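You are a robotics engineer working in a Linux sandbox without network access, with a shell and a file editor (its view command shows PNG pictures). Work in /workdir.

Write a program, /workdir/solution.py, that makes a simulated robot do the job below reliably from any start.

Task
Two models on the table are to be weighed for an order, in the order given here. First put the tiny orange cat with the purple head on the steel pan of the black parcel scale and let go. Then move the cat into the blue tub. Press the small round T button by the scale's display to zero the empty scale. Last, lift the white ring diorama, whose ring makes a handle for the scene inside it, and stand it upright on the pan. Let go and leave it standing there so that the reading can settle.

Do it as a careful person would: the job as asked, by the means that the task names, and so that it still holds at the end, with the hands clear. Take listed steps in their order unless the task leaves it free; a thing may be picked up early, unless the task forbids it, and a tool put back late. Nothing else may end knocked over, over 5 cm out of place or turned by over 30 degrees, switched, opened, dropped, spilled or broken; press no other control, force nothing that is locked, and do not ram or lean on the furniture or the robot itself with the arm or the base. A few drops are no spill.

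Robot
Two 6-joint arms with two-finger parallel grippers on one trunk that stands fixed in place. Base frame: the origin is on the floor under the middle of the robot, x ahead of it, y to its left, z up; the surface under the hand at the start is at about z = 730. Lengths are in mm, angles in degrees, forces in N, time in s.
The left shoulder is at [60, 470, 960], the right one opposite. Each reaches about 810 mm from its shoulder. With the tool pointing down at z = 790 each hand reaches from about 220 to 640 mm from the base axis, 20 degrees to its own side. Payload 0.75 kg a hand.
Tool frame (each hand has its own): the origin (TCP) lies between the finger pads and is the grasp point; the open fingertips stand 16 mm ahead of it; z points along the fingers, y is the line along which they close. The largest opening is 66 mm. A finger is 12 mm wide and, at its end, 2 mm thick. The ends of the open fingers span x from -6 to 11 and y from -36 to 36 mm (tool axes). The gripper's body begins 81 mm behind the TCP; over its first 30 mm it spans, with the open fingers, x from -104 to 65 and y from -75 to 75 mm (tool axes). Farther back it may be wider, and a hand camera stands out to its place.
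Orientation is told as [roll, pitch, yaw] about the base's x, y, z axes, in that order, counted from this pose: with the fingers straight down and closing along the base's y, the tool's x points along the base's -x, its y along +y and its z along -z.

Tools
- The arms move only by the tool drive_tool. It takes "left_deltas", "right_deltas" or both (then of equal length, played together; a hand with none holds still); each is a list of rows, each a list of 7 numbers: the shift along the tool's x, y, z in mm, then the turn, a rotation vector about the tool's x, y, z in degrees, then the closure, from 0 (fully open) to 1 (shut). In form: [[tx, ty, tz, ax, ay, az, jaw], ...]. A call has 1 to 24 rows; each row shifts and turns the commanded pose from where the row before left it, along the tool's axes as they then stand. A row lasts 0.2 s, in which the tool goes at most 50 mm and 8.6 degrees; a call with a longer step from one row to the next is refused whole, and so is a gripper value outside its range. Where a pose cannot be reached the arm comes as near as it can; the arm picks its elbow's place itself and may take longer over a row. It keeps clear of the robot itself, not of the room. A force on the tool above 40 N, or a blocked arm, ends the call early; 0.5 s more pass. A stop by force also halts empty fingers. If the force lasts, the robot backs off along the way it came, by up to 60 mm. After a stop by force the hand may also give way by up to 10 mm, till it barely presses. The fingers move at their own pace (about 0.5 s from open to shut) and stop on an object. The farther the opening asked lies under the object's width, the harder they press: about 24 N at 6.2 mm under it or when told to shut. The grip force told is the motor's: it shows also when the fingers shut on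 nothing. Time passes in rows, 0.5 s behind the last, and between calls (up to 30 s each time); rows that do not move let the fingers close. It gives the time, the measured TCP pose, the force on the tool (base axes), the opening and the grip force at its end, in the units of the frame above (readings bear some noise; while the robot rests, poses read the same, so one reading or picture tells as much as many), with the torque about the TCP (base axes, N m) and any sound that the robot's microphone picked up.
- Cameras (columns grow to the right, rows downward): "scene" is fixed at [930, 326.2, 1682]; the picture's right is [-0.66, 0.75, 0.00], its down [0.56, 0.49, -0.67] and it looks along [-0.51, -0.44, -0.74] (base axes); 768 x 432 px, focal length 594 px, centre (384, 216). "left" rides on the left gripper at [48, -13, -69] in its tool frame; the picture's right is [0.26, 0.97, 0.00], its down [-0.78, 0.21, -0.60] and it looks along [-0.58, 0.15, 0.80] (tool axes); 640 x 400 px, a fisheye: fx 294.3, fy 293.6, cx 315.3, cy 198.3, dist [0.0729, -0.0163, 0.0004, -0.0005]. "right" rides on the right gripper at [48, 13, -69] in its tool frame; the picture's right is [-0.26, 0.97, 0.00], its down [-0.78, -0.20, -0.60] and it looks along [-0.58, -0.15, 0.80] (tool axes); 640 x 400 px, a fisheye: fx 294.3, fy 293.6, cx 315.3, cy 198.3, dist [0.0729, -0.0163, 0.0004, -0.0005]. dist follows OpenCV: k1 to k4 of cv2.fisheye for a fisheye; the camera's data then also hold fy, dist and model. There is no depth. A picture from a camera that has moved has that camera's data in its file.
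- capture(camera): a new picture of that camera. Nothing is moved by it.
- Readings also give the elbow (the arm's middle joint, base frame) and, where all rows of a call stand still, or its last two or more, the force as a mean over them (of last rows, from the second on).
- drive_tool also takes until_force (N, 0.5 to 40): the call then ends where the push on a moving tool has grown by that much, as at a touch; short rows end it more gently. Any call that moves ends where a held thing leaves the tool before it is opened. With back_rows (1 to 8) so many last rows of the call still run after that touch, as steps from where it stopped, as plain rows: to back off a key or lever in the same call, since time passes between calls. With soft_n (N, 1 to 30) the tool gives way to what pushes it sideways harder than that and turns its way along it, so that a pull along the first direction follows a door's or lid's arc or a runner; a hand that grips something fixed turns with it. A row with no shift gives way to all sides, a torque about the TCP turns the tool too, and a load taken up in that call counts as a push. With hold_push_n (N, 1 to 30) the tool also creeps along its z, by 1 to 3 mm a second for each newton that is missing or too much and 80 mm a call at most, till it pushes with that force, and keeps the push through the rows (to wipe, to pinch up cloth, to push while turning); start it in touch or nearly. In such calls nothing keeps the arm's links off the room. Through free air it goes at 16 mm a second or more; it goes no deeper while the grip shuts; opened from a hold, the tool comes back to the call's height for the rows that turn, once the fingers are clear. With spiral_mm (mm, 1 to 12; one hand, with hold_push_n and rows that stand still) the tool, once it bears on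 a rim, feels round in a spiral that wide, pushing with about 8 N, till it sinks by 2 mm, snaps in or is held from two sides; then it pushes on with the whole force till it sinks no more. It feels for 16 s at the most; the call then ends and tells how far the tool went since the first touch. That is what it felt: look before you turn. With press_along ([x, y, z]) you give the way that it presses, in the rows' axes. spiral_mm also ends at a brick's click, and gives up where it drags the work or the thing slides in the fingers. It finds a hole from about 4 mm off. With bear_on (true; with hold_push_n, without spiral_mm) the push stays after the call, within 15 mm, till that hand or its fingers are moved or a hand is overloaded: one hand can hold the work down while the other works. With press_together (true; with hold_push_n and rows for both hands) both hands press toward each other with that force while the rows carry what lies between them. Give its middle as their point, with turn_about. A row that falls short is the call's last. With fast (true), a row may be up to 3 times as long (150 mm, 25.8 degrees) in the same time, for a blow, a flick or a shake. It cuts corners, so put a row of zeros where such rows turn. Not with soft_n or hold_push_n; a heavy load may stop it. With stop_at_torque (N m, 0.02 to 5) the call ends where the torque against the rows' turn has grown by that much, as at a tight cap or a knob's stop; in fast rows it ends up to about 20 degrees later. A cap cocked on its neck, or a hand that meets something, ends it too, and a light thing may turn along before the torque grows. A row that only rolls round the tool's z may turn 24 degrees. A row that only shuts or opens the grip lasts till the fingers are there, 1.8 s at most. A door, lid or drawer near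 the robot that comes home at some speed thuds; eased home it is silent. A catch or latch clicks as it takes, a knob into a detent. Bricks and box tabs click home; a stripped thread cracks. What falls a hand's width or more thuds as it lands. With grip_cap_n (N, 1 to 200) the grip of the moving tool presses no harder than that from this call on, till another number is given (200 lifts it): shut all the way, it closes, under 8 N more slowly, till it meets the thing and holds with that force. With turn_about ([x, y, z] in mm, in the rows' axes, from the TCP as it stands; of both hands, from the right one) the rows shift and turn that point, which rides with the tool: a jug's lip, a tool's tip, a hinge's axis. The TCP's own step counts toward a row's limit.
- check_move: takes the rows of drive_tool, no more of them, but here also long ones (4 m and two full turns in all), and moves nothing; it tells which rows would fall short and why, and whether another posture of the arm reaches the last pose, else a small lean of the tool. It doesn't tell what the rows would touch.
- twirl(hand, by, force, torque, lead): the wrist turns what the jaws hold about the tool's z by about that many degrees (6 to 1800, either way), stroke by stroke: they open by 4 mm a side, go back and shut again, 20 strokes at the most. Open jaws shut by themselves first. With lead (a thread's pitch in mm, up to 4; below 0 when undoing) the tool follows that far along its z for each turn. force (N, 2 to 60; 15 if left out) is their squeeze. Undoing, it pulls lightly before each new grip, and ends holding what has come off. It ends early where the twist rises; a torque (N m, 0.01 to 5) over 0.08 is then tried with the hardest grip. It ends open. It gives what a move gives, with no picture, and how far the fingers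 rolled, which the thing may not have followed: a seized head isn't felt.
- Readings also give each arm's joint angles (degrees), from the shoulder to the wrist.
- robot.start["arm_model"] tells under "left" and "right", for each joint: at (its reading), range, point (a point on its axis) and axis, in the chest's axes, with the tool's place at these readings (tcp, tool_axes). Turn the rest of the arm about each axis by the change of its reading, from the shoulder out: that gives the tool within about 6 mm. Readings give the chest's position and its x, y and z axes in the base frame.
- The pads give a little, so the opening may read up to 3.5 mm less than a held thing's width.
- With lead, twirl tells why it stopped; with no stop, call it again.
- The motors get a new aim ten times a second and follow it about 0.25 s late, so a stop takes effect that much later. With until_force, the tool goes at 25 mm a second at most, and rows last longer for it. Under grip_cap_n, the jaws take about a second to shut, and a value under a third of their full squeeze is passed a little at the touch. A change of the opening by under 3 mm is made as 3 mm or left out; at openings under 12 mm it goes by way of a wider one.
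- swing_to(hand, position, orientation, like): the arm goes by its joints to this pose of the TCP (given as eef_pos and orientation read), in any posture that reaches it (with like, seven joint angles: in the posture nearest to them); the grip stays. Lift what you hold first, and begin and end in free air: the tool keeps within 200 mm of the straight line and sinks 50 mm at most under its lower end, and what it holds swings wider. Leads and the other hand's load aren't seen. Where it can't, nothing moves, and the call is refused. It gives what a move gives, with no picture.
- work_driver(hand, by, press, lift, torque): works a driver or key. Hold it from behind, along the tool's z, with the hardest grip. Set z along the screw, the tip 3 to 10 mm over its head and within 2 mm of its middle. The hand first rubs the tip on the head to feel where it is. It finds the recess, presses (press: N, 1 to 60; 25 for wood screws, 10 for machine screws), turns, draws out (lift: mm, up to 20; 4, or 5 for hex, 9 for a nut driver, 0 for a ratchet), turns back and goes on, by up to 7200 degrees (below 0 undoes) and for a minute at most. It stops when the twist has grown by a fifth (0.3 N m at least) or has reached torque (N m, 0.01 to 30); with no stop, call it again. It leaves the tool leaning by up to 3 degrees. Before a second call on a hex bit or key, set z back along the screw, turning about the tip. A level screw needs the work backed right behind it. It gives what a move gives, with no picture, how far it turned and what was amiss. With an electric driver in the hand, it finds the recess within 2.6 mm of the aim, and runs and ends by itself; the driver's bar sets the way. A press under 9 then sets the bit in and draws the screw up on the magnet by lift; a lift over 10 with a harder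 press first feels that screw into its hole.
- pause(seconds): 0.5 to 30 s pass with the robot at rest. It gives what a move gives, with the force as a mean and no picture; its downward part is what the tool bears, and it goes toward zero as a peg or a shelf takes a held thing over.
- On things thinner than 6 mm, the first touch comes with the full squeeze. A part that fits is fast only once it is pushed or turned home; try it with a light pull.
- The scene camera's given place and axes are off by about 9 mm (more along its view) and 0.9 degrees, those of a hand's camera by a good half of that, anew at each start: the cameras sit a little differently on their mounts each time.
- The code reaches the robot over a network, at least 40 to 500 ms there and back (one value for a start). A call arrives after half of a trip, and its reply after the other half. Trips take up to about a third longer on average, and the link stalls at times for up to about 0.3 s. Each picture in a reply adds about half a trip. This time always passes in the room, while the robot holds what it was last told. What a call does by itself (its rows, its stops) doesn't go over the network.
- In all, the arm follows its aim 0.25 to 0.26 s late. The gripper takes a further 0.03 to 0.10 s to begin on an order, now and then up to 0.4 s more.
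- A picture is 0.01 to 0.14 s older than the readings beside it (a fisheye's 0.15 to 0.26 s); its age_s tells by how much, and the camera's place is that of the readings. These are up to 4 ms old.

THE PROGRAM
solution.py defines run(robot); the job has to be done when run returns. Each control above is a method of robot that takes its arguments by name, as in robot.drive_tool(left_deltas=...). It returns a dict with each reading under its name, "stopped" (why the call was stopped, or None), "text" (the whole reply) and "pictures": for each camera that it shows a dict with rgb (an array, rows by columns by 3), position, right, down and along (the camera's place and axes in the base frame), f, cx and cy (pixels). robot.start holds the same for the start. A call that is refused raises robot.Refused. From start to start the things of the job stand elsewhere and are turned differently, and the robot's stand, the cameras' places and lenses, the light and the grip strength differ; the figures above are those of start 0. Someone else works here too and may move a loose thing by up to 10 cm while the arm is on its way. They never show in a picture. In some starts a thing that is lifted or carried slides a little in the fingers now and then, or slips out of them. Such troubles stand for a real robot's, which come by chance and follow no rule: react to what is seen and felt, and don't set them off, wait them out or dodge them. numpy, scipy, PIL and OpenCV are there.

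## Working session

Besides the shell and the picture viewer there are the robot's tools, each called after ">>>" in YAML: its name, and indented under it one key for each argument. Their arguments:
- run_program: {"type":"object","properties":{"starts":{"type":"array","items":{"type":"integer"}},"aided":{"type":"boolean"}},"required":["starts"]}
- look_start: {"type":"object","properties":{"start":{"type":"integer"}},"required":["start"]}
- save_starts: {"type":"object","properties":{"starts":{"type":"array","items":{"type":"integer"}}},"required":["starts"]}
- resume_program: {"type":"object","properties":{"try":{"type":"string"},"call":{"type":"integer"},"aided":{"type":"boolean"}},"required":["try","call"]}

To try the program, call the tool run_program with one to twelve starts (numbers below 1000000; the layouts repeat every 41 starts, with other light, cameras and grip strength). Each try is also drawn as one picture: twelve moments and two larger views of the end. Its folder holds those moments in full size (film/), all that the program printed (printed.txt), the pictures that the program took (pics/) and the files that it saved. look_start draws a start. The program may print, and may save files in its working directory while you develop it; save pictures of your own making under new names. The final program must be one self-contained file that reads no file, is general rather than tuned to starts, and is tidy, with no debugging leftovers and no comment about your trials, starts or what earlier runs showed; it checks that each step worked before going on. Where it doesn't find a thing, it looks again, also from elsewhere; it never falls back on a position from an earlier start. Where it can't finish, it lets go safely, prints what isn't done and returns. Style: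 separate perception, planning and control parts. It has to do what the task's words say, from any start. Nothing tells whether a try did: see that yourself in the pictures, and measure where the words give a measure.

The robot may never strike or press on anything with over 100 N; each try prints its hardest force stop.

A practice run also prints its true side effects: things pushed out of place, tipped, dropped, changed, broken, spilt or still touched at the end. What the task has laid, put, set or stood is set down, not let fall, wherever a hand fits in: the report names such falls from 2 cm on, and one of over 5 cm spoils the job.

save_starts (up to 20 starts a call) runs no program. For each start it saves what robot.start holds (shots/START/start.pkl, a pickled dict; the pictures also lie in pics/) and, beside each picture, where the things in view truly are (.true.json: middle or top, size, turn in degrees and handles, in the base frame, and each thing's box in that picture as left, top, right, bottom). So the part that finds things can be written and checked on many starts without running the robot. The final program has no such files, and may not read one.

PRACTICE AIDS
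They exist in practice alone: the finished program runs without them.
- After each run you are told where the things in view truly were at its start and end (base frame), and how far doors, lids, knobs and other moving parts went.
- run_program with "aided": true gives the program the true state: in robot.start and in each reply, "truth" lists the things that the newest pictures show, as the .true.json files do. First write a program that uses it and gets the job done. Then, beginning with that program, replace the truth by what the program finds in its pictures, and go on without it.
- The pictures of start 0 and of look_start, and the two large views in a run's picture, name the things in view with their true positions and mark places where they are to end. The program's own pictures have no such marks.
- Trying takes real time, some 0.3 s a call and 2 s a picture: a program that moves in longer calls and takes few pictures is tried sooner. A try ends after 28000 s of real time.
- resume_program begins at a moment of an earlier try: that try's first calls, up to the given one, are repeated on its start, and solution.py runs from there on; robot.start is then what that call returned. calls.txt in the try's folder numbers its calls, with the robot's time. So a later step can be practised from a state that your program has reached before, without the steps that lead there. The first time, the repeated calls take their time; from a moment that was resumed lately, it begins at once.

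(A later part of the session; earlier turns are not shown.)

```bash
cd /workdir && cat src/e_control.py src/f_job.py
```

```text
# ======================================================================================
# Control
# ======================================================================================

class Setback(Exception):
    """Something didn't work out, though another try may."""


class Displaced(Setback):
    """A thing is no longer where the plan had it."""


FREE_PACE, LOADED_PACE, CAREFUL_PACE = 45.0, 26.0, 10.0


class Arm:
    """Drives one arm along joint paths. Friction leaves each joint short of its command, by a lag that
    depends on the way it last moved. The arm learns these lags and leads its commands by them."""

    FIRST_LAGS = np.array([[-0.15, 0.2, -0.4, -0.4, -0.3, -0.4], [0.15, 2.2, 0.5, 0.4, 0.4, 0.4]]) * DEG
    LARGEST_LAGS = np.array([1.0, 4.5, 2.5, 2.5, 2.5, 2.5]) * DEG
    LEAST_LAG_SPAN = np.array([0.1, 1.5, 0.3, 0.1, 0.1, 0.1]) * DEG
    LAG_GAIN = 15.0
    PACE_WEIGHTS = np.array([600.0, 600.0, 500.0, 330.0, 330.0, 330.0])
    ROWS_A_CALL, ROW_SHIFT, ROW_TURN = 24, 45.0, 8 * DEG
    HELD_UP = 4.0

    def __init__(self, robot, side, chain):
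        self.robot, self.side, self.chain = robot, side, chain
        self.lags, self.command, self.closure, self.clicks = self.FIRST_LAGS.copy(), None, 0.0, 0
        self._read(robot.start)

    def _read(self, reply):
        self.reply, self.opening = reply, reply[self.side + "_grip_width"]
        self.clicks += "click" in str(reply.get("heard"))
        self.q = self.chain.angles(reply[self.side + "_joint angles"])
        if abs(self.q[4]) > self.chain.WRIST_BEND[0]:
            self.q += wrap(self.chain.solve(tool_reading(reply, self.side), np.sign(self.q[4])) - self.q)

    def _lag_scale(self, q):
        """The shoulder's lag grows with the arm's reach."""
        reach = np.linalg.norm((self.chain.links(q)[1].pos - self.chain.shoulder)[:2])
        return np.array([1, max(reach / 380, 0.6), 1, 1, 1, 1])

    def _drive(self, rows, **options):
        for start in range(0, len(rows), self.ROWS_A_CALL):
            deltas = {self.side + "_deltas": rows[start:start + self.ROWS_A_CALL]}
            self._read(self.robot.drive_tool(**deltas, **options))
            if self.reply["stopped"]:
                self.command = None
                raise Setback(self.reply["stopped"])

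    def _still(self, count):
        return [[0.0] * 6 + [self.closure]] * count

    def _take_command(self):
        """Rows are steps from the commanded pose; where that isn't known, this sets it to where the arm is."""
        command = self.q - self.lags.mean(0) * self._lag_scale(self.q)
        tool = self.chain.tool(command)
        orientation = Rotation.from_matrix(tool.rot @ TOOL_DOWN).as_euler("xyz", degrees=True)
        try:
            self._read(self.robot.swing_to(hand=self.side, position=tool.pos.tolist(), orientation=orientation.tolist(),
                                           like=self.reply[self.side + "_joint angles"]))
        except self.robot.Refused:
            command = self.q
        self.command = command

    def _rows_to(self, command):
        step = self.chain.tool(self.command).inverse() @ self.chain.tool(command)
        turn = vector_of_rot(step.rot)
        if np.linalg.norm(step.pos) > self.ROW_SHIFT or np.linalg.norm(turn) > self.ROW_TURN:
            return self._rows_to((self.command + command) / 2) + self._rows_to(command)
        self.command = command
        return [[*step.pos.tolist(), *(turn / DEG).tolist(), self.closure]]

    def follow(self, path, pace):
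        """Moves through the postures, gently at both ends, at up to `pace` mm a row."""
        if self.command is None:
            self._take_command()
        path = np.vstack([self.q, path])
        along = np.append(0, np.cumsum(np.linalg.norm(np.diff(path, axis=0) * self.PACE_WEIGHTS, axis=1)))
        share = np.linspace(0, 1, int(1.6 * along[-1] / pace) + 2)
        eased = along[-1] * (share - 0.6 * np.sin(2 * np.pi * share) / (2 * np.pi))
        postures = np.transpose([np.interp(eased, along, joint) for joint in path.T])
        lag, rows = (self.q - self.command) / self._lag_scale(self.q), []
        for before, q in zip(postures, postures[1:]):
            lag = np.clip(np.clip(lag, *self.lags) - self.LAG_GAIN * (q - before), *self.lags)
            rows += self._rows_to(q - lag * self._lag_scale(q))
        self._drive(rows + self._still(3))
        if np.linalg.norm(self.chain.tool(self.q).pos - self.chain.tool(path[-1]).pos) > 40:
            self.command = None
            raise Setback("the arm fell short of its path")
        self._learn(lag)

    def _learn(self, intended):
        actual = np.clip((self.q - self.command) / self._lag_scale(self.q), -self.LARGEST_LAGS, self.LARGEST_LAGS)
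        low, high = self.lags
        self.lags = np.array([np.minimum(actual, np.where(low == intended, high - self.LEAST_LAG_SPAN, low)),
                              np.maximum(actual, np.where(high == intended, low + self.LEAST_LAG_SPAN, high))])

    def miss(self, q):
        error = self.chain.tool(q).inverse() @ self.chain.tool(self.q)
        return np.hypot(np.linalg.norm(error.pos), 60 * np.linalg.norm(vector_of_rot(error.rot)))

    def settle(self, q, tolerance):
        """Corrects the joints that are noticeably off until the tool is near enough to a posture.
        Sticking joints jump, so the tolerance grows with each correction."""
        for allowance in tolerance + 0.35 * np.arange(8):
            if self.miss(q) < allowance:
                return
            self.follow(np.where(np.abs(q - self.q) * JOINT_REACHES > 0.35, q, self.q), CAREFUL_PACE)

    def lower(self, postures):
        """Goes down step by step until something holds the hand up, then takes the pressure off."""
        self.follow(postures[0], CAREFUL_PACE)
        lag, least = postures[0] - self.command, self._height_over(postures[0])
        for q in postures[1:]:
            self._drive(self._rows_to(q - lag) + self._still(2))
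            least = min(least, self._height_over(q))
            if self._height_over(q) - least > self.HELD_UP:
                relieved = q + (postures[0] - postures[1]) * 0.8 * (self._height_over(q) - least) / FEELING_STEP
                self._drive(self._rows_to(relieved - lag) + self._still(1))
                return

    def _height_over(self, q):
        return self.chain.tool(self.q).pos[2] - self.chain.tool(q).pos[2]

    def grip(self, opening, rows=1):
        """Takes the fingers to an opening in so many steps; at 0 they squeeze whatever is between them."""
        closure = 1 - opening / FULL_OPENING
        if closure != self.closure:
            steps = np.linspace(1 - self.opening / FULL_OPENING, closure, rows + 1)[1:].clip(0, 1)
            self.closure = closure
            self._drive([[0.0] * 6 + [step] for step in steps.tolist()] + self._still(2))

    def push(self, force):
        """Presses along the fingers for a moment, then draws back."""
        self.command = None
        self._drive(self._still(10), hold_push_n=force)
        self._drive([[0.0, 0.0, -10.0, 0.0, 0.0, 0.0, self.closure]] * 5 + self._still(2))


# ======================================================================================
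# The job
# ======================================================================================

# A thing is to be brought to one of the spots on a support; it is there if it stands within `half` of `middle`.
Errand = namedtuple("Errand", "thing support spots middle half")
CAT_TO_PAN = Errand("cat", "scale", pan_spots_for_cat, PAN_MIDDLE[:2], PAN_HALF - 14)
CAT_TO_TUB = Errand("cat", "tub", tub_spots, (0, 0), TUB_HALF - 6)
RING_TO_PAN = Errand("ring", "scale", pan_spots_for_ring, PAN_MIDDLE[:2], (18, 24))

TRIES = 14
LOOK_EVERY = 200.0
HARDEST_PRESS = 27.0
FAR_VIEW, NEAR_VIEW = (280.0, 520.0), (190.0, 420.0)
AIM_HEIGHTS = {"scale": SCALE_HEIGHT, "ring": RING_MIDDLE[2], "tub": TUB_HEIGHT / 2, "cat": CAT_HEIGHT / 2}


class Unfinished(Exception):
    """A step can't be done."""


class Job:
    def __init__(self, robot):
        start, self.robot = robot.start, robot
        chains = {side: Chain(start["arm_model"][side], np.array(start["chest position"])) for side in SIDES}
        self.arms = {side: Arm(robot, side, chains[side]) for side in SIDES}
        pictures = {camera: self._picture(camera, start) for camera in ("scene", *SIDES)}
        mounts = {side: tool_reading(start, side).inverse() @ pictures[side].read_pose for side in SIDES}
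        self.sight = Sight(chains, mounts)
        self.planner = Planner(self.sight, self.arms)
        self.load, self.aim, self.ring_was_put_aside = None, None, False
        for picture in pictures.values():
            self.sight.digest(picture)

    # ---- looking

    def _picture(self, camera, reply):
        arm = self.arms.get(camera)
        return Picture(camera, reply["pictures"][camera], arm and arm.q, arm and arm.opening)

    def look(self, camera):
        return self.sight.digest(self._picture(camera, self.robot.capture(camera=camera)), self.load)

    def watch(self, side, name, places):
        """Tells whether a thing is in sight from here. Plans made for the given places end if any has changed."""
        seen = name in self.look(side) or name in self.look("scene")
        moved = self.sight.moved_since(places)
        if moved:
            raise Displaced("the %s is not where it was" % moved[0])
        return seen

    def look_from_elsewhere(self, side, name, distances, stray=0.0):
        """Takes a picture from a new side, of a thing or, while that isn't known, of some part of the table."""
        rng = self.planner.rng
        if self.sight.knows(name):
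            target = self.sight.pose(name).pos + AIM_HEIGHTS[name] * UP + np.append(rng.normal(0, stray, 2), 0)
        else:
            target = np.append(rng.uniform(WORK_AREA[0] + 120, WORK_AREA[1] - 120), TABLE_Z)
        self.make_way_for(side)
        self.arms[side].grip(FULL_OPENING)
        q = self.planner.view(side, target, distances)
        path = None if q is None else self.planner.path(side, q)
        if path is None:
            return []
        self.arms[side].follow(path[1:], FREE_PACE)
        return self.look(side)

    def survey(self):
        """Finds the things, and learns each arm's errors and what else stands on the table."""
        rounds = {"right": ["scale", "ring", "tub", "scale"], "left": ["cat", "ring", "cat", "scale", "cat"]}
        for side, names in rounds.items():
            for count, name in enumerate(names * 2):
                sightings = sum(cameras.count(side) for cameras in self.sight.sightings.values())
                if count < len(names) or sightings < 7 or not self.sight.finger_fits[side]:
                    self.persist(lambda: self.look_from_elsewhere(side, name, FAR_VIEW) is not None)
        self.planner.trust_map()

    def search(self, name, cameras, looks):
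        """Looks from new sides until one of the cameras has seen a thing where it now is; tells whether it has."""
        for count in range(looks):
            if set(self.sight.sightings[name]) & set(cameras):
                break
            nearest = self.sight.knows(name) and self.sight.pose(name).pos[1] < 0
            side = SIDES[(nearest + count // 2) % 2]
            if name not in self.look_from_elsewhere(side, name, NEAR_VIEW, stray=25 * max(count - 1, 0)):
                self.look("scene")
        return bool(set(self.sight.sightings[name]) & set(cameras))

    def find(self, name):
        """Makes sure that a hand's camera has seen a thing, first around its last place and then anywhere."""
        if not self.search(name, SIDES, 8):
            if not self.sight.sightings[name]:
                self.sight.forget(name)
            if not self.search(name, SIDES, 8):
                raise Unfinished("the %s can't be found" % name)

    def has_arrived(self, errand):
        """The tub's walls may hide the cat; then it counts that it was let go in there and shows nowhere else."""
        def is_there():
            return self.sight.knows(errand.thing) and self.sight.lies_within(
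                self.sight.pose(errand.thing).pos, errand.support, errand.half, errand.middle)
        if is_there() and not self.search(errand.thing, ("scene", *SIDES), 6) and errand.support != "tub":
            self.find(errand.thing)
        return is_there()

    # ---- moving

    def travel(self, side, path, name, places):
        """Follows a path and keeps an eye on a thing; tells whether that is in sight at the end."""
        if path is None:
            raise Setback("no clear path was found")
        for leg in legs_of(path, LOOK_EVERY):
            self.arms[side].follow(leg, LOADED_PACE if self.load else FREE_PACE)
            self.check_load()
            seen = self.watch(side, name, places)
        return seen

    def get_clear(self, side):
        way = self.planner.way_out(side, self.load if self.load and self.load.side == side else None)
        if way is not None:
            self.arms[side].follow(way, CAREFUL_PACE)

    def rest(self, side):
        arm, q = self.arms[side], self.planner.rest_posture(side)
        if arm.miss(q) > 40:
            path = self.planner.path(side, q)
            if path is None:
                raise Setback("the %s arm has no clear path to its rest" % side)
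            arm.follow(path[1:], FREE_PACE)

    def make_way_for(self, side):
        self.rest(*set(SIDES) - {side})

    def close_in(self, aim, handling):
        """Brings an empty hand over its aim and then up to it, correcting by what it sees."""
        arm, planner, places = self.arms[aim.side], self.planner, self.sight.places()
        self.aim = aim
        self.make_way_for(aim.side)
        arm.grip(handling.opening)
        if not self.travel(aim.side, planner.path(aim.side, planner.posture(aim, back=HOVER)), handling.thing, places):
            self.sight.sightings[handling.thing] = []
            raise Setback("the %s is not in sight from above it" % handling.thing)
        arm.settle(planner.posture(aim, back=HOVER), 3.0)
        arm.settle(planner.posture(aim, back=22), 2.0)
        self.watch(aim.side, handling.thing, places)

    # ---- handling

    def check_load(self):
        if self.load:
            least, most = self.load.handling.widths
            if not least < self.arms[self.load.side].opening < most:
                raise Setback("the %s is not between the fingers" % self.load.name)

    def choose_grip(self, errand):
        """A grip on the errand's thing or, if the ring bars the way to that, on the ring."""
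        goals = errand.spots(self.sight.pose(errand.support))
        grip = self.planner.pick_up(errand.thing, goals)
        if grip is None and not self.ring_was_put_aside and self.planner.ring_bars_the_way(errand.thing, goals):
            self.find("ring")
            grip = self.planner.pick_up_ring_to_put_aside(RING_TO_PAN.spots(self.sight.pose("scale")))
        if grip is None:
            self.sight.sightings[errand.thing] = []
            raise Setback("no grip on the %s was found" % errand.thing)
        return grip

    def take(self, grip):
        aim, load = grip
        planner, arm = self.planner, self.arms[aim.side]
        self.close_in(aim, load.handling)
        arm.settle(planner.posture(aim, back=6), 2.0)
        arm.settle(planner.posture(aim), 1.2)
        lifted = planner.posture(aim, up=load.handling.lift)
        self.load = load
        arm.grip(0, rows=8)
        self.check_load()
        self.aim = None
        arm.follow(lifted, CAREFUL_PACE)
        self.check_load()

    def put(self, errand):
        """Sets the load down where it is bound for or, failing that, on a free part of the table."""
        load, planner, places = self.load, self.planner, self.sight.places()
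        options = [(None, load.relay)] if load.relay else []
        if errand and errand.thing == load.name:
            options.append((errand.support, errand.spots(self.sight.pose(errand.support))))
        options.append((None, planner.table_spots()))
        plan = next(filter(None, (planner.set_down(load, *option) for option in options)), None)
        if plan is None:
            raise Setback("no place for the %s was found" % load.name)
        self.aim, path = plan
        self.travel(load.side, path, self.aim.anchor or "scale", places)
        self.arms[load.side].settle(planner.posture(self.aim, up=load.handling.lift), 3.0)
        self.let_go(planner.descent(load, self.aim, 18))

    def let_go(self, descent):
        """Lowers the load by feel, opens the fingers and rises from it."""
        handling, arm = self.load.handling, self.arms[self.load.side]
        arm.lower(descent)
        self.check_load()
        here = self.planner.aim_here(arm.side)
        self.drop_from_mind(here)
        arm.grip(handling.opening, rows=5)
        arm.follow(self.planner.posture(here, up=handling.lift), CAREFUL_PACE)
        self.look(arm.side)

    def drop_from_mind(self, here):
        """Notes that the load has left the hand, and that it should be found under it."""
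        load, self.load = self.load, None
        pose = here.tool @ load.in_tool
        self.sight.expect(load.name, standing([*pose.pos[:2], self.sight.level(pose.pos), pose.yaw]))

    def recover(self):
        try:
            self.check_load()
        except Setback:
            arm = self.arms[self.load.side]
            opening = self.load.handling.opening
            self.drop_from_mind(self.planner.aim_here(arm.side))
            arm.grip(opening)
        for side in SIDES:
            self.get_clear(side)

    def persist(self, attempt, tries=TRIES):
        """Repeats an attempt until it reports success, getting clear after each setback."""
        trouble = None
        for _ in range(tries):
            try:
                if trouble:
                    self.recover()
                trouble = self.aim = None
                if attempt():
                    return
            except (Setback, self.robot.Refused) as setback:
                trouble = setback
                if self.aim and not isinstance(setback, Displaced):
                    self.planner.shun(self.aim)
                print("Trying again:", setback)
        raise Unfinished(str(trouble or "it didn't come out right"))

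    # ---- steps

    def bring(self, errand):
        def attempt():
            if self.load is None:
                self.find(errand.support)
                if not self.has_arrived(errand):
                    self.find(errand.thing)
                if self.has_arrived(errand):
                    return True
                self.take(self.choose_grip(errand))
                self.ring_was_put_aside |= self.load.name != errand.thing
            self.put(errand)
            return False
        self.persist(attempt)
        self.robot.pause(seconds=2.0)

    def zero_scale(self):
        def attempt():
            self.find("scale")
            aim = self.planner.press()
            if aim is None:
                raise Setback("the button is out of reach")
            arm = self.arms[aim.side]
            self.close_in(aim, WITH_TIPS)
            arm.grip(0)
            arm.settle(self.planner.posture(aim, back=14), 1.5)
            clicks = arm.clicks
            arm.lower([self.planner.posture(aim, back=back) for back in np.arange(6, -OVERTRAVEL, -FEELING_STEP)])
            if arm.clicks == clicks:
                arm.push(HARDEST_PRESS)
            arm.follow(self.planner.posture(aim, back=HOVER), CAREFUL_PACE)
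            arm.grip(FULL_OPENING)
            if arm.clicks == clicks:
                raise Setback("the button didn't click")
            return True
        self.persist(attempt)

    def withdraw(self):
        """Sets down what a hand still holds and takes both hands away from the table."""
        def attempt():
            if self.load:
                self.put(None)
            for side in SIDES:
                self.get_clear(side)
                self.rest(side)
            return True
        try:
            self.persist(attempt, tries=4)
        except Unfinished:
            if self.load:
                self.let_go(self.planner.descent(self.load, self.planner.aim_here(self.load.side), 0))
            raise


def run(robot):
    job = Job(robot)
    steps = [("look the table over", job.survey),
             ("put the cat on the pan", lambda: job.bring(CAT_TO_PAN)),
             ("move the cat into the tub", lambda: job.bring(CAT_TO_TUB)),
             ("zero the scale", job.zero_scale),
             ("stand the ring on the pan", lambda: job.bring(RING_TO_PAN))]
    try:
        while steps:
            steps[0][1]()
            steps.pop(0)
    except Exception as trouble:  # whatever went wrong, the hands still have to let go and withdraw
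        print("Not done (%s): %s." % (trouble, "; ".join(words for words, _ in steps)))
    try:
        job.withdraw()
    except (Unfinished, Setback, robot.Refused) as trouble:
        print("The hands could not be taken away (%s)." % trouble)
```

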